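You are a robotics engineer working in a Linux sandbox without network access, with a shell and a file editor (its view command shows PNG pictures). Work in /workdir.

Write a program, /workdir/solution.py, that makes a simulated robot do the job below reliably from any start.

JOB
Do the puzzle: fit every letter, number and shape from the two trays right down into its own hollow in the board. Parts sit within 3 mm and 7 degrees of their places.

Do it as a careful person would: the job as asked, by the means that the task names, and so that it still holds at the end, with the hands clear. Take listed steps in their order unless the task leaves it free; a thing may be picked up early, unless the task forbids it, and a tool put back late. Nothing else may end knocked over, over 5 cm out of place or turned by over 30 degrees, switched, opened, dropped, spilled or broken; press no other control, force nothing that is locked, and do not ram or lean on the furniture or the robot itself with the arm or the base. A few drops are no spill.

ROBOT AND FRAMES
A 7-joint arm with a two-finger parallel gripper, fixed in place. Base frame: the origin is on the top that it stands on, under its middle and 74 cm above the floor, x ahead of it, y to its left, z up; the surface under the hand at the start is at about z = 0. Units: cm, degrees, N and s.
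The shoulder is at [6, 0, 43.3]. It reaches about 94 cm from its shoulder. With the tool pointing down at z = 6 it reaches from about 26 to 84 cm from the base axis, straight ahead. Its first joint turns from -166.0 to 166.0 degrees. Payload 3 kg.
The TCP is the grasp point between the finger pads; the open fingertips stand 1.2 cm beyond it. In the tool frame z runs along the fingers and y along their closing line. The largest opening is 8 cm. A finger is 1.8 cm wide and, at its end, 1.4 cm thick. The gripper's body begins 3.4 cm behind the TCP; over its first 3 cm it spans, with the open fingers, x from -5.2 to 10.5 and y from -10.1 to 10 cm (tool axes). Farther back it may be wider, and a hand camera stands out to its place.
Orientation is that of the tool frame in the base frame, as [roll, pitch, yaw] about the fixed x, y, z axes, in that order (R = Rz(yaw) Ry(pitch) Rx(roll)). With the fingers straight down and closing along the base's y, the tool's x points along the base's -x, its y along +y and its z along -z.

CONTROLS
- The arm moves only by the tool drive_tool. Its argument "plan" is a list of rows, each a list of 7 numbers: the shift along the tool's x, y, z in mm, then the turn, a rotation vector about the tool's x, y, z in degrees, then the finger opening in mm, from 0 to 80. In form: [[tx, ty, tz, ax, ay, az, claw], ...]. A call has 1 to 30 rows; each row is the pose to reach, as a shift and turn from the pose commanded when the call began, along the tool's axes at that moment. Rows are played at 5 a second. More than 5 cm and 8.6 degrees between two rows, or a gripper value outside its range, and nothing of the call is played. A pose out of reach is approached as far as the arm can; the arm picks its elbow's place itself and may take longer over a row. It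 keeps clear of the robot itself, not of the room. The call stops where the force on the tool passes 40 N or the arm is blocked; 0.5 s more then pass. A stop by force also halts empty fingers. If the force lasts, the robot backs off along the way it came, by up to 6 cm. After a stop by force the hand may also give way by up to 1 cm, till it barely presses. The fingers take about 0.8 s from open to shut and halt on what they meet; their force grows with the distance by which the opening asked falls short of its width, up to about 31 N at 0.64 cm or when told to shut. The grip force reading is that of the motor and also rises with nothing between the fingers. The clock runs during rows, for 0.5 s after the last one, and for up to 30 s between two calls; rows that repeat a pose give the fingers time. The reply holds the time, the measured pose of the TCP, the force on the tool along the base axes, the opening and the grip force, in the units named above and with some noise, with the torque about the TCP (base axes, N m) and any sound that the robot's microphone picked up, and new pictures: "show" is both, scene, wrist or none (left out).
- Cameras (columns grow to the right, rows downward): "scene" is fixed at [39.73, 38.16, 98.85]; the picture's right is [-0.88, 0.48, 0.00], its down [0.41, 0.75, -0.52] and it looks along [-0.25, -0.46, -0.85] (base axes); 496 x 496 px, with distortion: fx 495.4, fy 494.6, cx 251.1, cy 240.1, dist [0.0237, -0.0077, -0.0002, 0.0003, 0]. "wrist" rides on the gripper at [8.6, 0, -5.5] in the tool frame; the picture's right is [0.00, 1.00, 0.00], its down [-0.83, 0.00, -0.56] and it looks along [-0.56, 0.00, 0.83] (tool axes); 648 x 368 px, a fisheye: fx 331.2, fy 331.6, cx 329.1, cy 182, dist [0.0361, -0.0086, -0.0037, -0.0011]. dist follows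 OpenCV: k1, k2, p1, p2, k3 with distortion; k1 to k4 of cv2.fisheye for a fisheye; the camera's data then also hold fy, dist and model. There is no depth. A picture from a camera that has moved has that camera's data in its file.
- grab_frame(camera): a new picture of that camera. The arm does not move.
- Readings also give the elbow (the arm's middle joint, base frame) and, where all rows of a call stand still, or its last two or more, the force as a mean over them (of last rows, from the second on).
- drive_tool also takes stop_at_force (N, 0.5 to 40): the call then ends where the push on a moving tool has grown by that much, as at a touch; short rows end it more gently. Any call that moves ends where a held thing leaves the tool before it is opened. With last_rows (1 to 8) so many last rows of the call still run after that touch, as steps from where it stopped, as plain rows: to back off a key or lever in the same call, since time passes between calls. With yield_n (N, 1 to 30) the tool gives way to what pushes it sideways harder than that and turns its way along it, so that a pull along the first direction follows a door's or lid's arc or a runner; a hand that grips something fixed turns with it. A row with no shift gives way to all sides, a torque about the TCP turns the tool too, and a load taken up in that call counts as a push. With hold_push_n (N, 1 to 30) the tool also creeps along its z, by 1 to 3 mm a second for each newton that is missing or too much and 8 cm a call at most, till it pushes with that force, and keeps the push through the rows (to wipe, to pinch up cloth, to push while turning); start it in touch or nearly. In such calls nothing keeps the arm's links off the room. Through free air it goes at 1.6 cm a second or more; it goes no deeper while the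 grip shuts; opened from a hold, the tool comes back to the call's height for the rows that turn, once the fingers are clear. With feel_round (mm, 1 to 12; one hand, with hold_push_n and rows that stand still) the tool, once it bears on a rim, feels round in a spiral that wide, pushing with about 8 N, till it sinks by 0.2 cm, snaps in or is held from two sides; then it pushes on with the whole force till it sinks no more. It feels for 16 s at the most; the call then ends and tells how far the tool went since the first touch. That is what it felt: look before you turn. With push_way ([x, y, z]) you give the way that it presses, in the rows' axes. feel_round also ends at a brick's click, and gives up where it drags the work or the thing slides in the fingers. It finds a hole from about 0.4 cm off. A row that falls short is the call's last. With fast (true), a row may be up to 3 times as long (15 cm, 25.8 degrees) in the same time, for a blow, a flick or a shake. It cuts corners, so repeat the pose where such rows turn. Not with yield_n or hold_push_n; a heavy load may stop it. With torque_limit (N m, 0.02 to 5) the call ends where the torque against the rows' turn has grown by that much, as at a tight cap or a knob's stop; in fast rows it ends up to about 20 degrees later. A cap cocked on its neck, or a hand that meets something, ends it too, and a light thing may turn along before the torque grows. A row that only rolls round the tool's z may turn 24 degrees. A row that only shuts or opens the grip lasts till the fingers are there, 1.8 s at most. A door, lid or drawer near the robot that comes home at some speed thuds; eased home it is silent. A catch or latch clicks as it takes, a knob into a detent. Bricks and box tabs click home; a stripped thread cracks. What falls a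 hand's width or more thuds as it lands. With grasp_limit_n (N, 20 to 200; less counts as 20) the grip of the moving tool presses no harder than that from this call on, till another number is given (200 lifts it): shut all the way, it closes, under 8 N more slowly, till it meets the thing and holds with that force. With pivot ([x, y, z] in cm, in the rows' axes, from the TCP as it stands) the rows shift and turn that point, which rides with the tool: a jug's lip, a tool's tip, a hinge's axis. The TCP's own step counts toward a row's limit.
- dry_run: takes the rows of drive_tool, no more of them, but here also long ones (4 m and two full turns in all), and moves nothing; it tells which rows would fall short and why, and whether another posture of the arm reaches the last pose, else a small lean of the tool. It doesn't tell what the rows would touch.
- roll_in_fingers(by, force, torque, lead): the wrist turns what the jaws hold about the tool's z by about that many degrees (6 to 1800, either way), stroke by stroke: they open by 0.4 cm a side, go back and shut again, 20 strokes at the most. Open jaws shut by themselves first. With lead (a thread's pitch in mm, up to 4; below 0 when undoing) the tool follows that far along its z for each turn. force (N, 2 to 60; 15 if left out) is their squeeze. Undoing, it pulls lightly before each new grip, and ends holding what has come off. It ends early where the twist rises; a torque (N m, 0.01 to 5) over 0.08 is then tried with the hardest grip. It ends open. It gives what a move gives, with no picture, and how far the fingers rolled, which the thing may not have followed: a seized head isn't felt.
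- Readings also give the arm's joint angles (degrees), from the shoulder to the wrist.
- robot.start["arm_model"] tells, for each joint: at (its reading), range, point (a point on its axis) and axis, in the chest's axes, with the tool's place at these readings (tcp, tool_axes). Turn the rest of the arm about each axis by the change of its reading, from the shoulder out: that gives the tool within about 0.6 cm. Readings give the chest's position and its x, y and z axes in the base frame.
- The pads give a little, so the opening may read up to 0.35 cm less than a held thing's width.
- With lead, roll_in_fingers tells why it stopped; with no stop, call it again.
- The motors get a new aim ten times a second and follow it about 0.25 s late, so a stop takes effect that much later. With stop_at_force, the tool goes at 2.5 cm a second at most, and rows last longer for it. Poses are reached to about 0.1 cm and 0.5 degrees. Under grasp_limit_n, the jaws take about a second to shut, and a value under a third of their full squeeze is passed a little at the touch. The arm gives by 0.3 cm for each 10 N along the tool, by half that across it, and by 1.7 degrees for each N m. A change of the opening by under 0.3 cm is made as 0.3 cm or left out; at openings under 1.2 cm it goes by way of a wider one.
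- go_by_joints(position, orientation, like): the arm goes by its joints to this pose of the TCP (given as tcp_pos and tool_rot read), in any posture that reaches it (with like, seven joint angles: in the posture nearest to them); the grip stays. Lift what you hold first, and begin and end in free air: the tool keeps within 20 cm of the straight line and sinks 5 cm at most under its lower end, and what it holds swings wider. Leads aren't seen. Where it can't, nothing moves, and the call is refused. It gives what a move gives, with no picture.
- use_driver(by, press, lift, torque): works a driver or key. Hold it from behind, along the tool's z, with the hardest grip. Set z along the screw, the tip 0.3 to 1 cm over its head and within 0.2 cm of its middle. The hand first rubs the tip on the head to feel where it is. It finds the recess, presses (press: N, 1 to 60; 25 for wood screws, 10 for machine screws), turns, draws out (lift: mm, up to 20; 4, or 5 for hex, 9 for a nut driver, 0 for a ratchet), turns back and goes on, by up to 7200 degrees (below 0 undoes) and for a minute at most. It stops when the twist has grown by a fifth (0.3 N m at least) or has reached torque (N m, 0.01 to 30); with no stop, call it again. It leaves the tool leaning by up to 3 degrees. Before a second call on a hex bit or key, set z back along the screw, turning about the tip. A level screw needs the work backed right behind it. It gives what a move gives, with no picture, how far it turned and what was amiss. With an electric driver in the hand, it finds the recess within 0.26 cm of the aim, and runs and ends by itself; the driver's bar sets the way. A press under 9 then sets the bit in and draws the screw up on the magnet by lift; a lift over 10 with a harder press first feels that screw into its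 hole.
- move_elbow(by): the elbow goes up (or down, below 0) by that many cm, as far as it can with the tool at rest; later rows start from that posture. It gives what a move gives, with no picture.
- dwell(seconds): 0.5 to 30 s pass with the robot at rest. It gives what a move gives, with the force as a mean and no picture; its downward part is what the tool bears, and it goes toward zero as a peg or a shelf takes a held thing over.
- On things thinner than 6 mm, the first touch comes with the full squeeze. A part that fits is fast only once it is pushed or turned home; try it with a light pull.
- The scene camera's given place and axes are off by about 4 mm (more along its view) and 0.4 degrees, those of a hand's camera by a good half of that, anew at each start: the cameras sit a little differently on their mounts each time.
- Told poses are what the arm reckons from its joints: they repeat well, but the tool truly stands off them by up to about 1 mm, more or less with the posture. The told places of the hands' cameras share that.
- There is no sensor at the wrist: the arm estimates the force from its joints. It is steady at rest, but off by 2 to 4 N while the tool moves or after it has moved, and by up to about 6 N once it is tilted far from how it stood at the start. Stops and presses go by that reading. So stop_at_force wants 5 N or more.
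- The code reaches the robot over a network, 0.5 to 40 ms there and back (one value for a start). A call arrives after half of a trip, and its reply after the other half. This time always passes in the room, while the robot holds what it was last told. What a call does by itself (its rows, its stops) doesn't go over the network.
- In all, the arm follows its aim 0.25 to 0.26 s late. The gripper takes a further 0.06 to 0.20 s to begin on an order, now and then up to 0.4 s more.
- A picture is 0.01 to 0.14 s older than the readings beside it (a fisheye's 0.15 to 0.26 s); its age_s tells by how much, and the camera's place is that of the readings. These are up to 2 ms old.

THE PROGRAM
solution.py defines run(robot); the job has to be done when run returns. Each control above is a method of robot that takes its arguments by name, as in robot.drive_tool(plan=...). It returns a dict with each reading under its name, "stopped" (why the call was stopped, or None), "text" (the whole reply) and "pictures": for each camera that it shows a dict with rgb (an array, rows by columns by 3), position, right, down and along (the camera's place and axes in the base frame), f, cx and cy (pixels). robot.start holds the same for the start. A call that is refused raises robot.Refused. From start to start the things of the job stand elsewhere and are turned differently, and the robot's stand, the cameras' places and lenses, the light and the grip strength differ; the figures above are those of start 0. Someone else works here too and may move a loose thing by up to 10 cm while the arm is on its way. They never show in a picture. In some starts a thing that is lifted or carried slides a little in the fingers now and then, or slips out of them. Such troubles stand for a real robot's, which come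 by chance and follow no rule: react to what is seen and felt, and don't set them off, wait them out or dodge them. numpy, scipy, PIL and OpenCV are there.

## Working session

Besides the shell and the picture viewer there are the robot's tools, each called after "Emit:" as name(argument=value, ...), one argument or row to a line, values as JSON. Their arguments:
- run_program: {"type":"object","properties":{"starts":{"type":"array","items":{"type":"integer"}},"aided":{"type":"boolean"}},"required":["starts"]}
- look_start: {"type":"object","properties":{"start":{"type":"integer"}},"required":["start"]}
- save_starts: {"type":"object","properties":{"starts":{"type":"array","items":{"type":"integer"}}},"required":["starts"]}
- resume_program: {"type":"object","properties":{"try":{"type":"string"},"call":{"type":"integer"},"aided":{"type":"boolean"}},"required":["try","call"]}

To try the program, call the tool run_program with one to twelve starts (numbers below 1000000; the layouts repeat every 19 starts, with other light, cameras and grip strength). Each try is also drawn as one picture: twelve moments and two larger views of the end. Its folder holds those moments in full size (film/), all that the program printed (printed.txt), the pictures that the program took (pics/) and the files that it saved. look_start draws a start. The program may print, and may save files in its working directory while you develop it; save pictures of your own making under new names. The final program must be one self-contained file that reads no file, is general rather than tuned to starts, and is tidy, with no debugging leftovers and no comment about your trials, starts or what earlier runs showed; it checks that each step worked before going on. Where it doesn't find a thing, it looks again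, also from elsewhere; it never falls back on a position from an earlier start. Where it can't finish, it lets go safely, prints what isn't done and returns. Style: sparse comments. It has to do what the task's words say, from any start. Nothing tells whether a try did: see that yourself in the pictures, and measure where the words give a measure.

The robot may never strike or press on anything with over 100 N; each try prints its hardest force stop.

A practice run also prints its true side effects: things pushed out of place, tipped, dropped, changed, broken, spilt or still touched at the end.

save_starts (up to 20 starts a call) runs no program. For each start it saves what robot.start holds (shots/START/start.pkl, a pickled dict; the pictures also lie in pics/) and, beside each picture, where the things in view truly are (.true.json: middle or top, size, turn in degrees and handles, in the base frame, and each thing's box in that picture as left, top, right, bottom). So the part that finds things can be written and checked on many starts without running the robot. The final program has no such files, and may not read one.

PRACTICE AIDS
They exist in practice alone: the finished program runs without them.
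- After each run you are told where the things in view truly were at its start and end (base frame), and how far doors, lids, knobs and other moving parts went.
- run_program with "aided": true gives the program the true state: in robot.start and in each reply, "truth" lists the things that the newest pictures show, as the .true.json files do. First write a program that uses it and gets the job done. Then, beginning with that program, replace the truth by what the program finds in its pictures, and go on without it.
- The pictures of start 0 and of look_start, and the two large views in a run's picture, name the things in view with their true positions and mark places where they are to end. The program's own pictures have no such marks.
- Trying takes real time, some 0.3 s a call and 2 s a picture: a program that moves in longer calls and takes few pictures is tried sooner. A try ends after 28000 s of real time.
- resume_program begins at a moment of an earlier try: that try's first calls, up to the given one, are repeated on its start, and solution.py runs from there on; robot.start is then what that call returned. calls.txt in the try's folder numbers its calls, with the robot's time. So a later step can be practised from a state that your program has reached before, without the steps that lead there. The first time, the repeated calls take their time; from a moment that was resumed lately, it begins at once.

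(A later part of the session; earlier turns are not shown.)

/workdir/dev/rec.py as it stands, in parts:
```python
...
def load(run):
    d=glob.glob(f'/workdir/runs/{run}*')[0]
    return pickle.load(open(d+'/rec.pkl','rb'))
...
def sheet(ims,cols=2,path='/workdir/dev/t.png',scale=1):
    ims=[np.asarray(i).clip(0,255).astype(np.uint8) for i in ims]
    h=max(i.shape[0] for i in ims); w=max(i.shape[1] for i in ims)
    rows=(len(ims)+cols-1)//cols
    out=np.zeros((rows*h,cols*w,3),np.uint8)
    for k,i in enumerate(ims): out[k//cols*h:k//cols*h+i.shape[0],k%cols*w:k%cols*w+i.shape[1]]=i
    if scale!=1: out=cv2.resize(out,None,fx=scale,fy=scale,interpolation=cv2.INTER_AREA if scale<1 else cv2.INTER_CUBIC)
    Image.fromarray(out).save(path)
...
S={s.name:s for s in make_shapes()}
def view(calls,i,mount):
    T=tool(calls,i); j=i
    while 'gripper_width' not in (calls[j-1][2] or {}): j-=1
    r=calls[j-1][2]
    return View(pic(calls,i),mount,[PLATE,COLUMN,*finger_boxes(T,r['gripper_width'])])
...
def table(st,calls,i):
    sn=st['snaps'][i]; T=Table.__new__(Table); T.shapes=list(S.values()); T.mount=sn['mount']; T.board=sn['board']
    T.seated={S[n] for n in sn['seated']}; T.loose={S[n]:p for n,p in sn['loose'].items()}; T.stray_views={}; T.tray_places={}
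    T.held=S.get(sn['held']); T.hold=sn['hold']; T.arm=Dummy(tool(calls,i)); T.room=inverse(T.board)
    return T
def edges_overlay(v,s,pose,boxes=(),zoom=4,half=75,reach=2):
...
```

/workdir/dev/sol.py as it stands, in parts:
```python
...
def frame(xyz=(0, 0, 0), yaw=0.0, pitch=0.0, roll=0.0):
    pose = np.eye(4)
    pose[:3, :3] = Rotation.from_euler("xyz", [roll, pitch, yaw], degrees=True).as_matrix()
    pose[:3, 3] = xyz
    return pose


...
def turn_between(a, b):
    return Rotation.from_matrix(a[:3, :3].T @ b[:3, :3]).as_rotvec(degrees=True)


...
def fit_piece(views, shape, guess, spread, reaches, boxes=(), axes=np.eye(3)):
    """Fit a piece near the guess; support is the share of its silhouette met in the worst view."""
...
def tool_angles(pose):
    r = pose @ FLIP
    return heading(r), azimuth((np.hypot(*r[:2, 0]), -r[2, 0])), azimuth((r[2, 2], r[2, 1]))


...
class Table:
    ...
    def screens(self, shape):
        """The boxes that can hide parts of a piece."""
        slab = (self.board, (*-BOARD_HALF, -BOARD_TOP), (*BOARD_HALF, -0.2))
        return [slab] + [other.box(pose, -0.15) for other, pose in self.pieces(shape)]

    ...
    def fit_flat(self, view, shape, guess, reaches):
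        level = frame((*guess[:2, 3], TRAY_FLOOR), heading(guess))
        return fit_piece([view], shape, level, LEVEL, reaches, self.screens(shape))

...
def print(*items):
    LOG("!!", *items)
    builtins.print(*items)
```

```bash
cd /workdir; sed -n 1,360p src/d_job.py
```

```text
# ---------------------------------------------------------------- what is where

ROOM_BEHIND_BOARD = 28.0
SEATED_TOP = BOARD_TOP - HOLLOW_DEPTH + THICK
LYING, LEANING, STANDING, OVERTURNED = (0, 10), (22, 35, 48), (60, 75, 90, 105, 120), (135, 150, 165, 180)
LEVEL = (1.0, 1.0, 0.04, 0.2, 0.2, 15)
SEARCH_PLACES = [(-33, 0), (33, 0), (0, 0), (-33, 9), (-33, -9), (33, -9), (33, 9), (12, 18), (-12, 18),
                 (-50, 0), (50, 0), (-15, -18), (15, -18)]


class Table:
    """The board and the pieces, as last seen by the hand's camera."""

    def __init__(self, arm):
        self.arm = arm
        self.shapes = make_shapes()
        self.mount = np.eye(4)
        self.board = None
        self.room = None
        self.seated = set()
        self.loose = {}
        self.stray_views = {}
        self.tray_places = {}
        self.held = None
        self.hold = None

    def missing(self):
        return [shape for shape in self.shapes if shape not in self.seated]

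    def seat(self, shape):
        return frame(self.board[:3, 3], heading(self.board)) @ shape.home

    def pieces(self, but=None):
        poses = {**self.loose, **{shape: self.seat(shape) for shape in self.seated}}
        return [(shape, pose) for shape, pose in poses.items() if shape is not but]

    def forget(self, shape):
        self.seated.discard(shape)
        self.stray_views.pop(shape, None)
        self.loose.pop(shape, None)

    def over_board(self, points, margin=0.0):
        return (np.abs(apply(inverse(self.board), points)[..., :2]) < BOARD_HALF + margin).all(axis=-1)

    def floor(self, points):
        return np.where(self.over_board(points, 0.15), BOARD_TOP, TRAY_FLOOR)

    def screens(self, shape):
        """The boxes that can hide parts of a piece."""
        slab = (self.board, (*-BOARD_HALF, -BOARD_TOP), (*BOARD_HALF, -0.2))
        return [slab] + [other.box(pose, -0.15) for other, pose in self.pieces(shape)]

    def lookalikes(self, shape):
        """The known things of a piece's colour: the other pieces and the floors of hollows."""
        return ([apply(pose, other.body) for other, pose in self.pieces(shape) if other.colour == shape.colour]
                + [apply(self.seat(other), at_height(other.rim_loop, HOLLOW_DEPTH))
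                   for other in self.missing() if other.colour == shape.colour])

    def effort(self, tool):
        """The arm's strain, plus a price for leaning toward whatever stands behind the table."""
        if self.room is None:
            return strain(tool)
        reach = apply(self.room @ tool, [(0, 0, -29), (0, 6, -5), (0, -6, -5), (6, 0, -6)])[:, 1].max() + 4.5
        over = max(0, reach - ROOM_BEHIND_BOARD)
        return strain(tool) + over ** 2 / 3 if over < 4 else np.inf

    def route(self, goal):
        """A way to the goal on which the hand and its load just clear all pieces."""
        load = [HAND, finger_points(OPEN)] + ([apply(self.hold, self.held.body)] if self.held else [])
        hang = max(-(np.vstack(load) @ pose[2, :3]).min() for pose in (self.arm.pose, goal))
        top = max([SEATED_TOP] + [apply(pose, shape.body)[:, 2].max() for shape, pose in self.loose.items()])
        return route(self.arm.pose, goal, top + 0.9 + hang)

    def travel(self, goal):
        self.arm.move(self.route(goal))

    def look(self):
        boxes = [PLATE, COLUMN, *finger_boxes(self.arm.pose, self.arm.opening)]
        return View(self.arm.picture("wrist"), self.mount, boxes)

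    def look_at(self, point, span, swing=0, lean=25):
        """A view of a point from about that far, from the least awkward pose."""
        options = []
        patch = point + lattice([-3, 3], [-3, 3], [0])
        for turn, more, back in lattice([0, -25, 25, -50, 50], [0, -12, 12, -25], [0, 4, -4, 8, -8, -14]):
            pose = tool_frame((0, 0, 0), bearing(point) + swing + turn, lean + more)
            aim = point + back * frame(yaw=bearing(point))[:3, 0]
            pose[:3, 3] = aim - apply(pose, CAMERA + span * CAMERA_AXIS)
            pose[2, 3] = max(pose[2, 3], 8)
            cost = abs(turn) / 40 + abs(more) / 20 + abs(back) * 7 / span
            cost += hidden(patch, apply(pose, CAMERA), [PLATE]).sum()
            options.append((cost + self.effort(pose), pose))
        for cost, pose in sorted(options, key=lambda option: option[0])[:12]:
            if np.isfinite(cost) and self.arm.can_follow(self.route(pose)):
                self.travel(pose)
                return self.look()
        raise Setback("a place could not be looked at")

    def look_aside(self, point):
        """A second view of a point from a step to the side, for depth."""
        step = 0.4 * np.linalg.norm(apply(self.arm.pose, CAMERA) - point)
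        way = frame(yaw=tool_angles(self.arm.pose)[0])[:3, 1]
        options = [shifted(self.arm.pose, side * step * way + (0, 0, 0.5)) for side in (-1, 1)]

        def cost(pose):
            aside = abs((pose[:3, 3] - point) @ way)
            return self.effort(pose) + aside / step + 3 * hidden(point[None], apply(pose, CAMERA), [PLATE])[0]

        for pose in sorted(options, key=cost):
            if np.isfinite(cost(pose)) and self.arm.can_follow([pose]):
                self.arm.move([pose])
                return self.look()
        raise Setback("there is no room for a second view")

    def board_by_pieces(self, view, rough):
        """The board's pose from the pieces seated in it, or None."""
        homes, places = [], []
        for shape in self.seated:
            guess = rough @ shape.home
            guess = shifted(guess, match_outline(view, shape, [guess])[1][0])
            seen = fit_piece([view], shape, guess, LEVEL, (5, 3, 2), [(rough, (-30, -30, -2), (30, 30, -0.2))])
            if seen.support > 0.6:
                homes.append(shape.home[:2, 3] @ [1, 1j])
                places.append(seen.pose[:2, 3] @ [1, 1j])
        homes, places = np.array(homes), np.array(places)
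        while len(homes) >= 4:
            yaw = np.angle(np.vdot(homes - homes.mean(), places - places.mean()))
            origins = places - homes * np.exp(1j * yaw)
            misfit = np.abs(origins - origins.mean())
            if misfit.max() < 0.3:
                return frame((origins.mean().real, origins.mean().imag, BOARD_TOP), np.degrees(yaw))
            homes, places = np.delete(homes, misfit.argmax()), np.delete(places, misfit.argmax())
        return None

    def board_guesses(self):
        yield self.board
        yield spot_board(View(self.arm.picture("scene"), boxes=[PLATE, COLUMN]), self.shapes)
        for way in (0, -45, 45, -85, 85):
            with suppress(Setback):
                yield spot_board(self.look_at(apply(frame(yaw=way), (36, 0, 0)), 36), self.shapes)

    def find_board(self):
        """Locate the board afresh, and return the view that shows it."""
        for guess in self.board_guesses():
            if guess is None:
                continue
            if self.board is None:
                self.room = inverse(guess)
            view = self.look_at(guess[:3, 3], 28, lean=30)
            rough = spot_board(view, self.shapes)
            for start in (rough, guess):
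                if start is None:
                    continue
                found = self.board_by_pieces(view, start)
                if found is None:
                    seen = fit_board(view, start, self.missing(), (1, 1, 0.3, 0.3, 0.3, 3), (9, 6, 4, 2, 2))
                    found = seen.pose if seen.support > 0.5 and seen.count > 150 else None
                if found is not None:
                    LOG("board", found[:3, 3], heading(found), None if self.board is None else (found - self.board)[:3, 3])
                    self.board = frame((*found[:2, 3], BOARD_TOP), heading(found))
                    return view
        raise Setback("the board was not found")

    def calibrate(self):
        views = [self.find_board()]
        for span, swing, lean in ((20, -55, 25), (19, 0, 5), (20, 55, 25)):
            views.append(self.look_at(self.board[:3, 3], span, swing, lean))
        mount, seen = calibrate(views, self.board, self.shapes)
        LOG("calibrate", mount[:3, 3], turn_between(np.eye(4), mount), seen.pose[:3, 3], heading(seen.pose), seen[1:])
        if seen.support < 0.85:
            raise Setback("the views of the board do not agree")
        self.mount, self.board = mount, seen.pose

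    def track_board(self, view, spread, reaches):
        """Refit the board to the empty hollows in view; False when they are not where expected."""
        boxes = [shape.box(pose) for shape, pose in self.pieces()] + [self.held.box(self.arm.pose @ self.hold)]
        seen = fit_board(view, frame(self.board[:3, 3], heading(self.board)), self.missing(), spread, reaches, boxes)
        LOG("  board", seen.pose[:3, 3] - self.board[:3, 3], heading(seen.pose) - heading(self.board), seen[1:])
        if seen.support < 0.65 or seen.count < 30:
            return False
        self.board = seen.pose
        return True

    def in_view(self, view, shape, pose):
        return view.shows(apply(pose, at_height(shape.outline[::4], THICK))).mean() > 0.7

    def fit_flat(self, view, shape, guess, reaches):
        level = frame((*guess[:2, 3], TRAY_FLOOR), heading(guess))
        return fit_piece([view], shape, level, LEVEL, reaches, self.screens(shape))

    def search_flat(self, view, shape):
        """The best match for a piece that lies flat beside the board."""
        best = Sighting(None, 0.0, 0)
        for point in blobs(view, shape, TRAY_FLOOR + THICK / 2, self.lookalikes(shape)):
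            if not self.over_board(point):
                guesses = [frame(point - CENTRE, yaw) for yaw in np.arange(0, 360 / shape.turns, 6)]
                gains, shifts = match_outline(view, shape, guesses)
                guess = shifted(guesses[gains.argmax()], shifts[gains.argmax()])
                if gains.max() > 0.5 * shape.area and self.in_view(view, shape, guess):
                    seen = self.fit_flat(view, shape, guess, (8, 5, 3, 2))
                    LOG("    blob", shape.name, point, gains.max() / shape.area, seen[1:])
                    best = max(best, seen, key=lambda s: s.support)
        return best

    def note_pieces(self, view):
        """Update the pieces in the trays from a view; those gone from their places are forgotten."""
        flat = [shape for shape in self.missing() if shape not in self.stray_views and shape is not self.held]
        unseen = []
        for shape in flat:
            if shape in self.loose and self.in_view(view, shape, self.loose[shape]):
                seen = self.fit_flat(view, shape, self.loose.pop(shape), (7, 4, 2, 2))
                if seen.support > 0.7:
                    self.loose[shape] = seen.pose
                    continue
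                LOG("    gone", shape.name, seen[1:])
            unseen.append(shape)
        for shape in unseen:
            seen = self.search_flat(view, shape)
            if seen.support > 0.7:
                self.loose[shape] = seen.pose
                self.tray_places.setdefault(shape, seen.pose[:2, 3])

    def is_home(self, shape, pose):
        seat = shape.nearest(self.seat(shape), pose)
        heights = apply(pose, at_height(shape.outline, 0))[:, 2] - seat[2, 3]
        return (np.hypot(*(apply(pose, CENTRE) - apply(seat, CENTRE))[:2]) < 0.3 and angle_between(pose, seat) < 8
                and heights.max() < 0.3 and heights.mean() > -0.35)

    def check_seat(self, views, shape):
        """Whether the piece is seen down on the floor of its hollow; it takes two views the first time."""
        seat, needed = self.seat(shape), 1 if shape in self.seated else 2
        seen = fit_piece(views, shape, seat, (0.2, 0.2, 0.4, 5, 5, 4), (7, 4, 2, 2), self.screens(shape))
        LOG("  check", shape.name, apply(seen.pose, CENTRE) - apply(seat, CENTRE), turn_between(seat, seen.pose), seen[1:])
        self.forget(shape)
        if seen.count >= needed and seen.support > 0.7 and self.is_home(shape, seen.pose):
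            self.seated.add(shape)
        return shape in self.seated

    def search_near(self, views, shape, point, slant_sets):
        """The best fit of a piece near a point; the sets of slants are tried until one fits well."""
        screens, lookalikes = self.screens(shape), self.lookalikes(shape)
        centres = sorted(blobs(views[0], shape, point[2], lookalikes), key=lambda p: np.linalg.norm(p - point))
        centres = [p for p in centres[:2] if np.linalg.norm(p - point) < 12] + [point]
        best = Sighting(None, 0.0, 0)
        for slants, centre in product(slant_sets, centres):
            if best.support < 0.87:
                seen = search_pose(views, shape, centre, slants, screens, lookalikes)
                LOG("    search", slants[0], centre, seen[1:], seen.pose is not None and (seen.pose[:3, 3], slant(seen.pose)))
                if seen.count > 1 and seen.support > best.support + 0.03:
                    best = seen
        if best.pose is not None and not shape.reversible:
            # Some pieces look almost the same turned over.
            over = fit_piece(views, shape, turned(best.pose, 180 * best.pose[:3, 0]), ANYHOW, (5, 3, 2, 2), screens)
            LOG("    over", over[1:])
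            best = max(best, over, key=lambda seen: seen.support - 0.02 * (slant(seen.pose) > 90))
        return best

    def examine(self, shape, point):
        """Look closely for a piece near a point, however it may lie; True when found."""
        point = np.array([*point[:2], SEATED_TOP])
        views = [self.look_at(point, 20), self.look_aside(point)]
        self.forget(shape)
        if np.linalg.norm(self.seat(shape)[:3, 3] - point) < 9 and self.check_seat(views, shape):
            return True
        best = self.search_near(views, shape, point, [LYING, LEANING, STANDING] + [OVERTURNED] * (not shape.reversible))
        if best.support > 0.4 and on_edge(best.pose):
            # Which face is which shows only from the side.
            point = apply(best.pose, CENTRE)
            swing = wrap(azimuth(best.pose[:3, 2]) - bearing(point), -90, 180)
            self.loose[shape] = best.pose
            with suppress(Setback):
                more = views + [self.look_at(point, 18, swing, 0)]
                again = self.search_near(more, shape, point, [STANDING])
                if again.support > 0.55:
                    best, views = again, more
            self.forget(shape)
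        if best.support < 0.55:
            return False
        LOG("  found", shape.name, apply(best.pose, CENTRE), heading(best.pose), slant(best.pose), best[1:])
        self.loose[shape], self.stray_views[shape] = best.pose, views
        return True

    def known(self, shape):
        return shape in self.loose or shape in self.seated

    def survey(self, wanted, near=None):
        """Look where the pieces were, over the trays, then farther afield, until all are found."""
        points = [apply(self.board, (*place, 0)) for place in SEARCH_PLACES]
        if near is not None:
            points = [near] + sorted(points, key=lambda point: np.linalg.norm(point - near))
        for count, point in enumerate(points):
            if all(self.known(shape) for shape in wanted):
                return
            try:
                view = self.look_at(np.array([*point[:2], BOARD_TOP]), 27, lean=20)
                self.note_pieces(view)
                for shape in wanted if count > 1 or near is not None else ():
                    for spot in blobs(view, shape, SEATED_TOP, self.lookalikes(shape))[:3]:
                        if not self.known(shape) and np.linalg.norm(spot - point) < 22:
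                            self.examine(shape, spot)
            except Setback as trouble:
                print(f"while searching, {trouble}")
                self.arm.raise_elbow()

    def confirm(self, view, shape):
        """Bring a loose piece's pose up to date; False if it is no longer there."""
        if shape in self.stray_views:
            views = self.stray_views[shape] + [view]
            seen = fit_piece(views, shape, self.loose[shape], (0.3, 0.3, 0.3, 4, 4, 4), (6, 3, 2), self.screens(shape))
            LOG("  confirm", (seen.pose - self.loose[shape])[:3, 3], angle_between(seen.pose, self.loose[shape]), seen[1:])
            self.loose[shape] = seen.pose
            if seen.support < 0.4:
                self.forget(shape)
        self.note_pieces(view)
        return shape in self.loose

    def see_held(self, view):
        """Measure how the piece sits in the fingers now."""
        shape, guess = self.held, self.arm.pose @ self.hold
        axes = frame(yaw=tool_angles(self.arm.pose)[0])[:3, :3]
        seen = fit_piece([view], shape, guess, (0.4, 0.2, 0.15, 0.7, 3, 8), (7, 4, 2, 2), axes=axes)
        if seen.support < 0.85:
            guesses = [turned(raised(guess, drop), axes @ [0, pitch, yaw])
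                       for drop, pitch, yaw in lattice([0, -0.5], np.arange(-40, 41, 8), np.arange(-24, 25, 6))]
            gains, shifts = match_outline(view, shape, guesses, lookalikes=self.lookalikes(shape))
            for k in np.argsort(-gains)[:6]:
                again = fit_piece([view], shape, shifted(guesses[k], shifts[k]), (0.5, 0.5, 0.5, 1.5, 8, 8),
                                  (9, 6, 4, 2, 2), axes=axes)
                if again.support > seen.support + 0.03:
                    seen = again
        LOG("  held", axes.T @ (seen.pose - guess)[:3, 3], axes.T @ guess[:3, :3] @ turn_between(guess, seen.pose), seen[1:])
        if seen.support < 0.55:
            raise Setback("it cannot be made out in the fingers")
        self.hold = inverse(self.arm.pose) @ seen.pose


# ---------------------------------------------------------------- the job

BITE = 1.15
LIFT = 3.0
DETOUR = 7.0
LEANS = (0, 10, 20, 30, 38, 45)
AIMS = [(0, 0), (0, 0), (0.08, 0), (-0.08, 0), (0, 0.08), (0, -0.08)]

Plan = namedtuple("Plan", "cost pick hold width seat")


def level_line(pose):
    return np.cross(pose[:3, 2], [0, 0, 1]) / np.hypot(*pose[:2, 2])


def flat_holds(shape, pose):
    """Holds across a piece's outline, each as its pose in the tool's frame, a width and a price."""
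    leans = LEANS if slant(pose) < 5 else range(-175, 180, 10)
    for grip, flip, lean in product(shape.grips, [0] if shape.turns % 2 == 0 else [0, 180], leans):
        t = np.radians(lean)
        above = 1.2 * abs(np.cos(t)) + 0.9 * abs(np.sin(t)) - BITE
        tcp = (0.2 * np.clip(lean / 20, -1, 1), 0, THICK + above if abs(lean) <= 90 else -above)
```

```bash
cd /workdir; sed -n 360,710p src/d_job.py; cat src/e_log.py src/z_record.py; cat dev/ed.py dev/rec.py dev/stat.sh
```

```text
        tcp = (0.2 * np.clip(lean / 20, -1, 1), 0, THICK + above if abs(lean) <= 90 else -above)
        tool = frame((*grip.middle, 0), grip.angle + flip) @ tool_frame(tcp, 0, lean)
        # An overturned piece is easiest to stand up on a long edge.
        yield inverse(tool), grip.width, grip.cost + (6 - grip.width) * (slant(pose) > 125)


def level_holds(shape, pose, floor):
    """Holds on the outermost points of a steep piece, with the pads side by side."""
    level, rim = level_line(pose), apply(pose, at_height(shape.outline, THICK / 2))
    across = rim @ level
    ends = np.array(min(product(rim[across > across.max() - 0.04], rim[across < across.min() + 0.04]),
                        key=lambda pair: abs(pair[0][2] - pair[1][2]) - 0.1 * pair[0][2]))
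    contacts = ends[:, None] + np.linspace(-1, 1, 11)[:, None] * pose[:3, 2]
    for turn, lean in product((-90, 90), (-12, 0, 15, 30, 45)):
        tool = tool_frame(ends.mean(axis=0), azimuth(level) + turn, lean)
        tool = raised(tool, max(0, floor + 0.1 - apply(tool, finger_points(OPEN))[:, 2].min()))
        on_pad = np.abs(apply(inverse(tool), contacts)[..., ::2]) < (0.85, 1.05)
        share = on_pad.all(axis=-1).mean(axis=1).min()
        if share > 0.3:
            yield inverse(tool) @ pose, np.ptp(across), 2 * (1 - share)


def face_holds(shape, pose):
    """Holds by both faces, at the top of a piece that stands on its edge."""
    level = level_line(pose)
    upright = turned(pose, level * (slant(pose) - 90))
    spine = apply(upright, at_height(shape.spine.data, THICK / 2))
    aside = (spine - spine.mean(axis=0)) @ level
    tcp = spine[(spine[:, 2] - 0.5 * np.abs(aside)).argmax()] + (0, 0, shape.pen - 0.8)
    for turn, lean in product((0, 180), (0, 12, 25)):
        yield inverse(tool_frame(tcp, azimuth(level) + turn, lean)) @ upright, THICK, 0.0


def fits_hand(shape, hold, width):
    """Whether the piece stays clear of the palm and of the fingers above their pads."""
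    x, y, z = apply(hold, shape.body).T
    at_palm = (np.abs(x) < 2.8) & (z < -3.1)
    at_fingers = (np.abs(x) < 1) & (z < -1) & (np.abs(y) > width / 2 + 0.2)
    return not (at_palm | at_fingers).any()


def least_slant(hold):
    """How flat the hand can lay a piece down with this hold."""
    return min(slant(tool_frame((0, 0, 0), 0, lean) @ hold) for lean in range(-30, 46, 5))


def stand_off(tool):
    """The pose from which the camera has a clear view of the place under the tool."""
    return shifted(tool, apply(frame(yaw=tool_angles(tool)[0]), (4.5, 0, LIFT + 0.5)))


def drawn_back(tool, by):
    """The tool moved as nearly upward as its pads can slide."""
    up = np.array([0, 0, 1]) - tool[2, 1] * tool[:3, 1]
    return shifted(tool, by * up / np.linalg.norm(up))


class Job:
    def __init__(self, robot):
        self.arm = Arm(robot)
        self.table = Table(self.arm)
        self.misses = []
        self.last_seen = {}

    def leeway(self, points, but):
        """The least distance of points from the other pieces."""
        return min([shape.clearance(apply(inverse(pose), points)).min() for shape, pose in self.table.pieces(but)
                    if np.linalg.norm(points - pose[:3, 3], axis=1).min() < 5] + [2.0])

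    def station_cost(self, shape, pose, hold, opening):
        """The price of taking or leaving a piece at this pose with this hold."""
        table, tool = self.table, pose @ inverse(hold)
        _, lean, roll = tool_angles(tool)
        if not -41 < lean < 47 or abs(roll) > 30:
            return np.inf
        cost = table.effort(tool)
        if np.isfinite(cost):
            cost = max(cost, table.effort(raised(tool, LIFT)), table.effort(stand_off(tool)))
        hand, fingers = apply(tool, HAND), apply(tool, finger_points(opening))
        if not np.isfinite(cost) or hand[:, 2].min() < BOARD_TOP + 0.3 or min(fingers[:, 2] - table.floor(fingers)) < 0.05:
            return np.inf
        leeway = self.leeway(np.vstack([fingers, hand]), shape)
        if leeway < 0.08:
            return np.inf
        blind = [hidden(apply(tool, [(0, 0, 1)]), apply(p, CAMERA), [PLATE])[0] for p in (stand_off(tool), tool)]
        missed = sum(distance(tool, other) < 1.5 and abs(tool[:3, 1] @ other[:3, 1]) > 0.95 for other in self.misses)
        return (cost + 3 * max(0, 0.6 - leeway) + 3 * blind[0] + 0.5 * blind[1] + 4 * missed
                + abs(lean - 20) / 50 + abs(roll) / 10)

    def stations(self, shape, poses, hold, opening):
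        options = [(self.station_cost(shape, pose, hold, opening), pose) for pose in poses]
        return sorted((option for option in options if np.isfinite(option[0])), key=lambda option: option[0])

    def reachable(self, tool):
        return self.arm.can_follow(self.table.route(stand_off(tool)) + [raised(tool, LIFT), tool])

    def plans(self, shape, pose):
        """Ways to take a piece from a pose, best first; those without a seat only serve to move it."""
        holds = [(hold, shape.alike(pose)) for hold in flat_holds(shape, pose)]
        if 30 < slant(pose) < 150:
            floor = self.table.floor(apply(pose, shape.body)).max()
            holds += [(hold, [pose]) for hold in level_holds(shape, pose, floor)]
        if on_edge(pose):
            holds += [(hold, [pose]) for hold in face_holds(shape, pose)]
        found = []
        for (hold, width, price), likes in holds:
            picks = []
            for like in likes:
                # The pads square up a piece that is rolled against them a little.
                yaw, lean, roll = tool_angles(like @ inverse(hold))
                if lean > -15:
                    picks.append(turned(like, frame(yaw=yaw)[:3, 0] * -np.clip(roll, -10, 10)))
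            picks = self.stations(shape, picks, hold, width + 1.0)[:3]
            if picks and fits_hand(shape, hold, width):
                seats = self.stations(shape, shape.alike(self.table.seat(shape)), hold, width + 0.7)[:3]
                rest = least_slant(hold)
                detour = DETOUR + rest / 15 + 5 * (rest > 50) + 10 * (rest > 115)
                found += [Plan(price + cost + more, pick, hold, width, seat)
                          for (cost, pick), (more, seat) in product(picks, [*seats, (detour, None)])]
        return sorted(found, key=lambda plan: plan.cost)

    def choose(self, shape):
        """The best plan whose two ends the arm can reach."""
        tried = {}

        def within_reach(tool):
            if tool.tobytes() not in tried and len(tried) < 60:
                tried[tool.tobytes()] = self.reachable(tool)
            return tried.get(tool.tobytes(), False)

        for plan in self.plans(shape, self.table.loose[shape]):
            if all(within_reach(pose @ inverse(plan.hold)) for pose in (plan.seat, plan.pick) if pose is not None):
                LOG("plan", shape.name, plan.cost, plan.width, tool_angles(plan.pick @ inverse(plan.hold)),
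                    plan.seat is not None and tool_angles(plan.seat @ inverse(plan.hold))[:2], "dry runs", len(tried))
                return plan
        raise Setback("no grip reaches it")

    def approach(self, shape):
        """Stand off the piece with a plan that a fresh look confirms."""
        table = self.table
        for _ in range(3):
            before, plan = table.loose[shape], self.choose(shape)
            self.last_seen[shape] = before[:3, 3]
            self.arm.claw = OPEN
            table.travel(stand_off(plan.pick @ inverse(plan.hold)))
            if not table.confirm(table.look(), shape):
                break
            now = shape.nearest(table.loose[shape], before)
            pick = now @ inverse(before) @ plan.pick
            LOG("  seen", now[:3, 3], heading(now), slant(now), "moved", (now - before)[:3, 3])
            if (distance(now, before) < 1.0 and angle_between(now, before) < 10
                    and np.isfinite(self.station_cost(shape, pick, plan.hold, plan.width + 0.9))):
                return plan._replace(pick=pick)
        raise Setback("it does not lie where it was seen")

    def take(self, shape, plan):
        arm, table, tool = self.arm, self.table, plan.pick @ inverse(plan.hold)
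        arm.claw = plan.width + 1.0
        arm.move([drawn_back(tool, LIFT)])
        arm.feel([drawn_back(tool, 0.6), tool], 0.5)
        if distance(arm.pose, tool) > 0.45:
            self.misses.append(tool)
            table.forget(shape)
            raise Setback("the fingers met something on the way down")
        hold = inverse(arm.pose) @ plan.pick
        hold[1, 3] = plan.hold[1, 3]
        table.forget(shape)
        # Just enough for the full squeeze, so that empty fingers cannot shut into a fallen piece.
        arm.set_claw(plan.width - 0.85)
        LOG("  grip", arm.opening - plan.width, "off", arm.pose[:3, 3] - tool[:3, 3])
        if not -0.45 < arm.opening - plan.width < 0.3:
            self.misses.append(tool)
            arm.set_claw(plan.width + 1.0)
            raise Setback("the grip missed")
        arm.holding, table.held, table.hold = True, shape, hold
        arm.move([raised(tool, LIFT), raised(tool, LIFT), stand_off(tool)], step=1.5)

    def fit_in(self, shape, seat):
        """Carry the held piece to its hollow and lower it to the floor."""
        arm, table = self.arm, self.table

        def goal():
            return shape.nearest(table.seat(shape), seat) @ inverse(table.hold)

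        for aim in AIMS:
            table.travel(stand_off(goal()))
            view = table.look()
            table.see_held(view)
            if not table.track_board(view, (0.3, 0.3, 0.05, 0.1, 0.1, 0.3), (8, 4, 2, 2)):
                table.find_board()
                continue
            if not np.isfinite(self.station_cost(shape, goal() @ table.hold, table.hold, arm.opening + 0.5)):
                raise Setback("it needs another grip")
            arm.move([raised(goal(), LIFT)] * 2, step=1.5)
            if arm.feel([raised(goal(), HOLLOW_DEPTH + 0.7)], 0.6):
                table.track_board(table.look(), (0.05, 0.05, 0.03, 0.1, 0.1, 0.1), (3, 2))
                tool = shifted(goal(), (*aim, 0))
                for height in (0.4, 0.2):
                    arm.play([raised(tool, HOLLOW_DEPTH + height)] * 2, 1)
                LOG("  hover", arm.pose[:3, 3] - tool[:3, 3], tool[:3, :3] @ turn_between(tool, arm.pose))
                arm.feel([raised(tool, -0.2)], 0.1)
                LOG("  push", aim, arm.pose[:3, 3] - tool[:3, 3], bool(arm.stopped))
                if arm.pose[2, 3] - tool[2, 3] < 0.25:
                    return
            arm.move([raised(goal(), LIFT)] * 2 + [stand_off(goal())], step=1.5)
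        raise Setback("it does not go into its hollow")

    def let_go(self):
        """Open just enough, and draw back."""
        arm, table, tool = self.arm, self.table, self.arm.pose
        self.last_seen[table.held] = apply(tool @ table.hold, CENTRE)
        table.held = None
        arm.set_claw(max(arm.opening, arm.claw + 0.75) + 0.75)
        arm.move([raised(tool, LIFT)], step=1.0)
        arm.claw = OPEN
        arm.move([stand_off(tool)])

    def free_places(self, shape, lean):
        """Poses in the trays for the held piece with the tool at this lean, best first."""
        table, options = self.table, []
        places = at_height(np.array(list(table.tray_places.values())).reshape(-1, 2), 0)
        sides = apply(inverse(table.board), places)[:, 0] > 0
        for (place, side), yaw in product(zip(places, sides), range(0, 360, 30)):
            tool = tool_frame((0, 0, 0), yaw, lean)
            body = apply(tool @ table.hold, shape.body)
            lowest = min(body[:, 2].min(), apply(tool, finger_points(OPEN))[:, 2].min() - 0.1)
            pose = shifted(tool @ table.hold, (*(place - body.mean(axis=0))[:2], TRAY_FLOOR - lowest))
            cost = self.station_cost(shape, pose, table.hold, self.arm.opening + 0.8)
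            crowded = 2 - self.leeway(apply(pose, shape.body), shape) if np.isfinite(cost) else 2
            if crowded < 1.5:
                outlying = np.linalg.norm(place - places[sides == side].mean(axis=0)) * (slant(pose) > 10)
                options.append((cost + crowded + (outlying / 7) ** 2 + distance(pose, self.arm.pose) / 40, pose))
        return [pose for _, pose in sorted(options, key=lambda option: option[0])]

    def parking_poses(self, shape):
        """Where the held piece can be left, as flat as the hold allows and preferably with a way on."""
        hold, now = self.table.hold, tool_angles(self.arm.pose)[1]
        leans = sorted(range(-39, 46, 3), key=lambda lean: slant(tool_frame((0, 0, 0), 0, lean) @ hold))
        by_faces = abs(hold[1, 2]) > 0.7
        for lean in [now] if by_faces else leans:
            dead_ends = []
            for pose in self.free_places(shape, lean)[:8]:
                if self.reachable(pose @ inverse(hold)):
                    if slant(pose) > 5 or any(plan.seat is not None for plan in self.plans(shape, pose)[:1]):
                        yield pose
                    else:
                        dead_ends.append(pose)
            yield from dead_ends

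    def put_down(self):
        """Leave the held piece in a tray, or failing that right below the hand."""
        arm, table = self.arm, self.table
        for pose in islice(self.parking_poses(table.held), 3):
            LOG("  park", pose[:3, 3], heading(pose), slant(pose), tool_angles(pose @ inverse(table.hold)))
            tool = pose @ inverse(table.hold)
            with suppress(Setback):
                table.travel(stand_off(tool))
                arm.move([raised(tool, LIFT)] * 2, step=1.5)
                break
            if not arm.holding:
                break
        with suppress(Setback):
            if arm.holding:
                lowest = apply(arm.pose @ table.hold, table.held.body)[:, 2].min()
                arm.feel([raised(arm.pose, -lowest - 0.3)], 0.3)
        self.let_go()

    def recover(self):
        """Get the hand empty and clear after a setback."""
        arm, table = self.arm, self.table
        with suppress(Setback):
            if arm.holding:
                arm.play([raised(arm.pose, max(0, 6.3 - arm.pose[2, 3]))], 1)
                self.put_down()
        with suppress(Setback):
            if table.held:
                self.let_go()
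        with suppress(Setback):
            arm.play([raised(arm.pose, np.clip(9 - arm.pose[2, 3], 0, LIFT))], 1)
            arm.claw = OPEN
            arm.raise_elbow()

    def locate(self, shape):
        table, near = self.table, self.last_seen.get(shape)
        if near is not None:
            with suppress(Setback):
                table.examine(shape, near)
        table.survey([shape], near)
        if not table.known(shape) and not table.examine(shape, table.seat(shape)[:3, 3]):
            raise Setback("it was not found")

    def do_piece(self, shape):
        table = self.table
        if not table.known(shape):
            self.locate(shape)
        if shape in table.seated:
            return
        plan = self.approach(shape)
        self.take(shape, plan)
        if plan.seat is None:
            self.put_down()
            return
        self.fit_in(shape, plan.seat)
        self.let_go()
        if not table.check_seat([table.look(), table.look_aside(self.last_seen[shape])], shape):
            raise Setback("it is not seen down in its hollow")

    def inspect(self):
        """Look over the whole board once more, and closely at any piece in doubt."""
        table = self.table
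        views = [table.find_board(), table.look_aside(table.board[:3, 3])]
        for shape in [shape for shape in table.shapes if shape in table.seated]:
            if not table.check_seat(views, shape):
                self.last_seen[shape] = table.seat(shape)[:3, 3]
        for shape in table.missing():
            if shape in self.last_seen and not table.known(shape):
                table.examine(shape, self.last_seen[shape])

    def attempt(self, step, name):
        try:
            step()
            return True
        except Setback as trouble:
            print(f"{name}: {trouble}")
            self.recover()
            return False

    def solve(self):
        table = self.table
        if not any(self.attempt(table.calibrate, "board") for _ in range(3)):
            return
        table.survey(table.shapes)
        for _ in range(3):
            for shape in sorted(table.missing(), key=lambda shape: shape.home[1, 3]):
                for _ in range(5):
                    if shape not in table.seated:
                        self.attempt(lambda: self.do_piece(shape), shape.name)
            self.attempt(self.inspect, "last look")
            if not table.missing():
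                return


def run(robot):
    job = Job(robot)
    try:
        job.solve()
    finally:
        job.recover()
        left = [shape.name for shape in job.table.missing()]
        print("Not in their hollows: " + ", ".join(left) if left else "All pieces are in their hollows.")


import builtins
_log = open("log.txt", "w")
_clock = [0, 0.0]


def LOG(*items):
    def show(v):
        if isinstance(v, (tuple, list, np.ndarray)):
            return "[" + " ".join(show(x) for x in v) + "]"
        return f"{v:.2f}" if isinstance(v, (float, np.floating)) else str(v)
    builtins.print(f"{_clock[0]:3d}", *map(show, items), file=_log, flush=True)


def print(*items):
    LOG("!!", *items)
    builtins.print(*items)


import pickle, time
_run = run
CHAOS = 0.0
_jobs = []
_init = Job.__init__


def _new_init(self, robot):
    _init(self, robot)
    _jobs.append(self)


Job.__init__ = _new_init


_plans = Job.plans
_done = set()


def _chaos_plans(self, shape, pose):
    found = _plans(self, shape, pose)
    if shape.name not in _done:
        steep = [p for p in found if tool_angles(p.pick @ inverse(p.hold))[1] > 37]
        self.arm.robot.rng.shuffle(steep)
        return [p._replace(seat=None) for p in steep] + found
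    return found


def _chaos_put(self):
    arm, table, shape, rng = self.arm, self.table, self.table.held, self.arm.robot.rng
    if shape.name in _done:
        if CHAOS < -1.5 and not shape.reversible and shape.name + "!" not in _done:
            _done.add(shape.name + "!")
            LOG("CHAOS wrong way", shape.name)
            table.hold = turned(table.hold, 180 * table.hold[:3, 0])
        return _put(self)
    _done.add(shape.name)
    for lean in range(-40, -10, 3):
        for pose in self.free_places(shape, lean)[:10]:
            tool = raised(pose, rng.uniform(0.2, 1.0)) @ inverse(table.hold)
            if self.reachable(tool):
                table.travel(stand_off(tool))
                arm.move([raised(tool, LIFT), tool])
                LOG("CHAOS stand", shape.name, slant(pose), tool[2, 3])
                return self.let_go()
    _put(self)


if CHAOS < 0:
    _put = Job.put_down
    Job.plans, Job.put_down = _chaos_plans, _chaos_put


class Recorder:
    def __init__(self, robot):
        self.robot, self.start, self.Refused, self.calls = robot, robot.start, robot.Refused, []
        self.rng = np.random.default_rng(int(abs(sum(robot.start["tcp_pos"])) * 100))
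        self.snaps, self.drops, self.told = {}, {}, {}

    def chaos(self, kw):
        job = _jobs[0]
        T, arm, plan = job.table, job.arm, kw["plan"]
        if not arm.holding or len(plan) < 8 or "stop_at_force" in kw or np.linalg.norm(plan[-1][:3]) < 90:
            return None
        if self.drops.get(T.held.name, 0) >= 1 or self.rng.random() > CHAOS:
            return None
        self.drops[T.held.name] = 1
        near = []
        for k, row in enumerate(plan):
            p = apply(arm.pose, np.array(row[:3]) / 10)
            d = min([np.hypot(*(p - pose[:3, 3])[:2]) for _, pose in T.pieces()] + [99])
            near.append(3.0 if 1.5 < d < 4.2 else 0.5)
        near = np.array(near)
        k = int(self.rng.choice(len(plan), p=near / near.sum()))
        rows = [list(r) for r in plan[:k + 1]] + [plan[k][:6] + [min(80, plan[k][6] + 20)]] * 4 + [plan[k]] * 3
        LOG("CHAOS drop", T.held.name, "row", k, "of", len(plan))
        return dict(plan=rows)

    def __getattr__(self, name):
        def call(**kw):
            _clock[0] += 1
            hit = CHAOS > 0 and name == "drive_tool" and self.chaos(kw)
            try:
                reply = getattr(self.robot, name)(**(hit or kw))
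            except self.Refused as e:
                print("REFUSED", name, e)
                self.calls.append((name, kw, None))
                raise
            self.calls.append((name, kw, reply))
            if name == "grab_frame":
                T = _jobs[0].table
                self.snaps[_clock[0]] = dict(mount=T.mount, board=T.board, seated=[s.name for s in T.seated], hold=T.hold,
                                             held=T.held and T.held.name, loose={s.name: p for s, p in T.loose.items()})
                for t in reply.get("truth", []):
                    if t.get("tilt", 0) > 3 and "piece" in t["name"] and self.told.get(t["name"]) != t["centre"]:
                        self.told[t["name"]] = t["centre"]
                        LOG("      truth", t["name"], t["centre"], t["yaw"], t["tilt"])
            if name == "dry_run" and "fall short" in reply["text"]:
                LOG("   dry:", reply["text"][:130])
            if "hear" in reply["text"] or "sound" in reply["text"]:
                LOG("   SOUND", [l for l in reply["text"].split("\n") if "hear" in l or "sound" in l])
            return reply
        return call


def run(robot):
    rec = Recorder(robot)
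    t = time.process_time()
    try:
        _run(rec)
    finally:
        print("cpu", round(time.process_time() - t))
        pickle.dump(({**rec.start, "snaps": rec.snaps}, rec.calls), open("rec.pkl", "wb"))
A,B,C,D=['/workdir/src/'+n for n in ('a_model.py','b_vision.py','c_arm.py','d_job.py')]
Z='/workdir/src/z_record.py'
def sub(path, old, new):
    s=open(path).read()
    assert s.count(old)==1, (path, old, s.count(old))
    open(path,'w').write(s.replace(old,new))
def span(path, first, last, new):
    s=open(path).read()
    assert s.count(first)==1 and s.count(last)>=1, (first,last)
    a=s.index(first); b=s.index(last,a+1)
    open(path,'w').write(s[:a]+new+s[b:])
from lib import *
from PIL import Image
def load(run):
    d=glob.glob(f'/workdir/runs/{run}*')[0]
    return pickle.load(open(d+'/rec.pkl','rb'))
def pic(calls,i):
    r=calls[i-1][2]
    return list(r['pictures'].values())[0]
def tool(calls,i):
    while 'tool_rot' not in (calls[i-1][2] or {}): i-=1
    r=calls[i-1][2]; ro,p,y=r['tool_rot']; return frame(r['tcp_pos'],y,p,ro)
def sheet(ims,cols=2,path='/workdir/dev/t.png',scale=1):
    ims=[np.asarray(i).clip(0,255).astype(np.uint8) for i in ims]
    h=max(i.shape[0] for i in ims); w=max(i.shape[1] for i in ims)
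    rows=(len(ims)+cols-1)//cols
    out=np.zeros((rows*h,cols*w,3),np.uint8)
    for k,i in enumerate(ims): out[k//cols*h:k//cols*h+i.shape[0],k%cols*w:k%cols*w+i.shape[1]]=i
    if scale!=1: out=cv2.resize(out,None,fx=scale,fy=scale,interpolation=cv2.INTER_AREA if scale<1 else cv2.INTER_CUBIC)
    Image.fromarray(out).save(path)
def show(calls,ids,**k):
    ims=[]
    for i in ids:
        im=np.array(pic(calls,i)['rgb']).copy(); cv2.putText(im,str(i),(5,20),0,0.7,(0,0,255),2); ims.append(im)
    sheet(ims,**k)
def dump(calls,a,b):
    for i in range(a,b+1):
        n,kw,r=calls[i-1]
        if r and 'tcp_pos' in r and n!='grab_frame':
            T=tool(calls,i)
            print(i,n[:5],len(kw.get('plan',[])),r['clock'],r['tcp_pos'],np.round(tool_angles(T),1),'F',r['force'],'w',r['gripper_width'],r['grasp_force'],(r['stopped'] or '')[:60])
if __name__=='__main__':
    st,calls=load(sys.argv[1])
    if sys.argv[2]=='d': dump(calls,int(sys.argv[3]),int(sys.argv[4]))
    else: show(calls,[int(a) for a in sys.argv[2:]])
S={s.name:s for s in make_shapes()}
def view(calls,i,mount):
    T=tool(calls,i); j=i
    while 'gripper_width' not in (calls[j-1][2] or {}): j-=1
    r=calls[j-1][2]
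    return View(pic(calls,i),mount,[PLATE,COLUMN,*finger_boxes(T,r['gripper_width'])])
def recal(calls):
    ids=[i+1 for i,c in enumerate(calls) if c[0]=='grab_frame' and c[1]['camera']=='wrist'][:4]
    vs=[view(calls,i,np.eye(4)) for i in ids]; sh=list(S.values())
    b=fit_board(vs[0],spot_board(vs[0],sh),sh,(1,1,.3,.3,.3,3),(9,6,4,2,2)).pose
    m,seen=calibrate(vs,frame((*b[:2,3],BOARD_TOP),heading(b)),sh)
    return m,seen.pose
def overlay(v,items,zoom=4,half=70,centre=None):
    c=v.project(apply(items[0][1],(0,0,1))) if centre is None else np.array(centre)
    x0,y0=np.round(c-half).astype(int)
    M=np.array([[zoom,0,-x0*zoom],[0,zoom,-y0*zoom]],float)
    im=cv2.warpAffine(v.rgb.astype(np.uint8),M,(2*half*zoom,)*2,flags=cv2.INTER_CUBIC)
    for (s,p),col in zip(items,[(255,255,255),(0,255,255),(255,0,0),(0,0,0)]*5):
        pts,n,outer=visible_edges(v,s,p,())
        for q,o in zip(v.project(apply(p,pts)),outer):
            cv2.circle(im,tuple(np.round((q-[x0,y0])*zoom).astype(int)),1,col,-1 if o else 1)
    return im
class Dummy:
    def __init__(s,T): s.pose=T
def table(st,calls,i):
    sn=st['snaps'][i]; T=Table.__new__(Table); T.shapes=list(S.values()); T.mount=sn['mount']; T.board=sn['board']
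    T.seated={S[n] for n in sn['seated']}; T.loose={S[n]:p for n,p in sn['loose'].items()}; T.stray_views={}; T.tray_places={}
    T.held=S.get(sn['held']); T.hold=sn['hold']; T.arm=Dummy(tool(calls,i)); T.room=inverse(T.board)
    return T
def edges_overlay(v,s,pose,boxes=(),zoom=4,half=75,reach=2):
    c=v.project(apply(pose,(0,0,1))); x0,y0=np.round(c-half).astype(int)
    im=cv2.warpAffine(v.rgb.astype(np.uint8),np.array([[zoom,0,-x0*zoom],[0,zoom,-y0*zoom]],float),(2*half*zoom,)*2,flags=cv2.INTER_CUBIC)
    e=piece_edges(v,s,pose,reach,boxes)
    if e is None: return im
    pts,pix,ac,found,outer=e; q=v.project(apply(pose,pts)); m=((q-pix)*ac).sum(1)
    for a,f,o,mm in zip(q,found,outer,m):
        col=(255,255,255) if f and abs(mm)<1.3 else (0,255,255) if f else (0,0,255)
        cv2.circle(im,tuple(np.round((a-[x0,y0])*zoom).astype(int)),2 if o else 1,col,-1)
    return im
python3 - "$@" <<'PY'
import re,sys,glob,numpy as np
H=[];P=[]
for pat in sys.argv[1:]:
  for f in sorted(glob.glob(f'/workdir/runs/{pat}*/log.txt')):
    name='';first=True
    for l in open(f):
        w=l.split()
        if len(w)>2 and w[1]=='plan': name=w[2];first=True
        v=[float(x) for x in re.findall(r'-?\d+\.?\d*',l)]
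        if len(w)>1 and w[1]=='held':
            if abs(v[3])>0.2 or max(abs(v[4]),abs(v[5]))>3 or abs(v[6])>5 or v[7]<0.8: print(f.split('/')[-2],name,l.strip())
            H.append(v[1:8])
        if len(w)>1 and w[1]=='push' and w[2][0]=='[': P.append(v[5])
H=np.array(H); P=np.array(P); print(len(H),'held sd',H.std(0).round(2),'pushes',len(P),'on rim',(P>0.25).sum())
PY
```

```bash
cd /workdir; for d in runs/011_*; do echo "== $d"; grep -E '!!|gone' $d/log.txt; done; bash dev/stat.sh 011_; cat dev/lib.py dev/sol.py | head -40
```

```text
== runs/011_start38
358 !! All pieces are in their hollows.
358 !! cpu 20
== runs/011_start39
 82     gone b [0.49 1]
344 !! All pieces are in their hollows.
344 !! cpu 16
== runs/011_start43
 86     gone b [0.58 1]
125 !! star: it needs another grip
151 !! star: it needs another grip
177 !! star: it needs another grip
441 !! All pieces are in their hollows.
441 !! cpu 23
== runs/011_start46
339 !! All pieces are in their hollows.
339 !! cpu 16
== runs/011_start47
186 !! c: it slipped out of the fingers
368 !! All pieces are in their hollows.
368 !! cpu 18
== runs/011_start49
 27     gone 1 [0.65 1]
 74     gone b [0.62 1]
 83 !! 3: it slipped out of the fingers
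125 !! square: it slipped out of the fingers
306 !! B: it slipped out of the fingers
371 !! All pieces are in their hollows.
371 !! cpu 20
== runs/011_start50
 41     gone 1 [0.66 1]
 41 !! 1: it does not lie where it was seen
 60 !! 1: it slipped out of the fingers
228 !! c: it slipped out of the fingers
426 !! All pieces are in their hollows.
426 !! cpu 44
== runs/011_start54
 71     gone b [0.57 1]
202 !! b: it needs another grip
364 !! All pieces are in their hollows.
364 !! cpu 19
011_start38 1 58   held [-0.09 0.02 -0.02] [0.05 0.70 -0.31] [0.75 1]
011_start38 B 314   held [-0.08 -0.00 0.21] [-0.10 -1.42 -0.68] [0.91 1]
011_start43 2 69   held [-0.05 0.00 -0.03] [0.20 0.11 -1.06] [0.71 1]
011_start43 star 116   held [-0.05 0.14 0.17] [1.45 -1.36 2.76] [0.72 1]
011_start43 star 125   held [0.39 -0.12 0.26] [-0.51 -10.96 -2.47] [0.89 1]
011_start43 star 151   held [0.28 0.03 0.26] [0.10 -10.52 0.92] [0.92 1]
011_start43 star 177   held [0.29 -0.01 0.26] [0.11 -10.27 0.65] [0.95 1]
011_start43 star 203   held [0.05 0.00 -0.02] [-0.14 -0.25 1.00] [0.70 1]
011_start43 triangle 319   held [0.06 -0.05 -0.02] [-0.33 -0.24 -0.04] [0.79 1]
011_start47 1 40   held [0.18 0.18 -0.05] [0.62 -6.43 -4.19] [0.87 1]
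011_start47 1 49   held [-0.15 -0.10 0.01] [-0.25 3.67 -0.35] [0.92 1]
011_start47 square 141   held [-0.01 0.04 -0.26] [-0.11 -0.13 -0.28] [0.96 1]
011_start50 1 81   held [0.23 0.00 -0.09] [-0.53 -6.30 1.19] [0.87 1]
011_start50 1 90   held [0.08 -0.01 0.09] [-0.20 -3.90 -1.00] [0.84 1]
011_start50 3 138   held [0.09 0.06 0.02] [0.05 -0.60 -1.23] [0.78 1]
011_start50 a 207   held [0.04 0.07 -0.11] [0.10 -3.70 -0.16] [0.93 1]
011_start54 b 202   held [0.08 0.01 0.10] [0.13 -4.46 -0.28] [0.96 1]
119 held sd [0.08 0.06 0.07 0.25 1.99 0.81 0.07] pushes 114 on rim 11
import sys, glob, pickle, json, time
src=''.join(open(f).read() for f in sorted(glob.glob('/workdir/src/[a-y]_*.py')))
open('/workdir/dev/sol.py','w').write(src)
from sol import *
from cam import start, truth
LONG={'A':'capital a','B':'capital b','C':'capital c','a':'small a','b':'small b','c':'small c','1':'number one','2':'number two','3':'number three','circle':'circle','triangle':'triangle','square':'square','star':'star'}
def true_pose(t,s):
    o={'triangle':-.6,'star':-.22}.get(s.name,0)
    return frame((*t['centre'][:2],t['centre'][2]-1),t['yaw'])@frame((0,o,0))
"""Fit the letters, numbers and shapes of a wooden puzzle into their hollows.

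Lengths are in cm and angles in degrees; a pose is a 4 x 4 matrix in the base frame.
A piece's frame lies in its underside, the board's frame in its top.
"""
from collections import namedtuple
from contextlib import suppress
from copy import copy
from itertools import islice, product

import cv2
import numpy as np
from scipy.ndimage import gaussian_filter1d
from scipy.spatial import cKDTree
from scipy.spatial.transform import Rotation

THICK = 2.0
CENTRE = (0, 0, THICK / 2)
BOARD_HALF = np.array([18.0, 11.8])
BOARD_TOP = 1.6
HOLLOW_DEPTH = 0.6
HOLLOW_PLAY = 0.1
TRAY_FLOOR = 0.5

# Range of hue, least saturation, and the paint on the floor of a hollow.
COLOURS = {
    "yellow": (63, 105, 0.205, (213, 181, 101)),
    "orange": (40, 64, 0.225, (212, 152, 102)),
    "red": (18, 42, 0.17, (180, 100, 90)),
    "pink": (-28, 21, 0.10, (200, 134, 147)),
    "purple": (-80, -25, 0.05, (145, 110, 140)),
```

```bash
cd /workdir/dev; cat > t.py <<'E'
from rec import *
ims=[]
for run,i,name,held in (('011_start43',125,'star',1),('011_start43',86,'b',0),('011_start50',41,'1',0),('011_start47',40,'1',1),('011_start50',81,'1',1),('011_start54',202,'b',1)):
    st,calls=load(run); T=table(st,calls,i); v=view(calls,i,T.mount); s=S[name]
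    if held:
        guess=T.arm.pose@T.hold
        axes = frame(yaw=tool_angles(T.arm.pose)[0])[:3, :3]
        seen=fit_piece([v], s, guess, (0.4, 0.2, 0.15, 0.7, 3, 8), (7, 4, 2, 2), axes=axes); bx=()
        print(run,i,name,axes.T@(seen.pose-guess)[:3,3], axes.T@guess[:3,:3]@turn_between(guess,seen.pose),seen[1:], tool_angles(T.arm.pose))
    else:
        seen=T.fit_flat(v,s,T.loose[s],(7,4,2,2)); bx=T.screens(s)
        print(run,i,name,seen[1:],(seen.pose-T.loose[s])[:3,3])
    ims.append(edges_overlay(v,s,seen.pose,bx,zoom=3,half=85))
sheet(ims,cols=3)
E
python3 t.py
```

```text
011_start43 125 star [ 0.18327579 -0.0606291   0.01211681] [-0.11250681 -2.18611065 -0.66181279] (np.float64(0.6125), 1) (-8.099999999999987, 46.4, -2.199999999999998)
011_start43 86 b (np.float64(0.5828571428571429), 1) [-0.02358592 -0.12052896 -0.00822553]
011_start50 41 1 (np.float64(0.659217877094972), 1) [0.02018968 0.20672879 0.00161917]
011_start47 40 1 [ 0.17656082  0.18103296 -0.04819969] [ 0.61942666 -6.43010987 -4.19262375] (np.float64(0.8670520231213873), 1) (38.80000000000001, 38.0, 0.09999999999999994)
011_start50 81 1 [ 0.2285038   0.00220845 -0.09397092] [-0.52879448 -6.30107643  1.1883547 ] (np.float64(0.8703703703703703), 1) (41.80000000000003, 15.000000000000002, 7.408693129974654e-15)
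011_start54 202 b [0.08010669 0.0077404  0.10321693] [ 0.13280294 -4.46285353 -0.28310298] (np.float64(0.9642857142857143), 1) (-42.500000000000014, 20.6, 0.19999999999999513)
```

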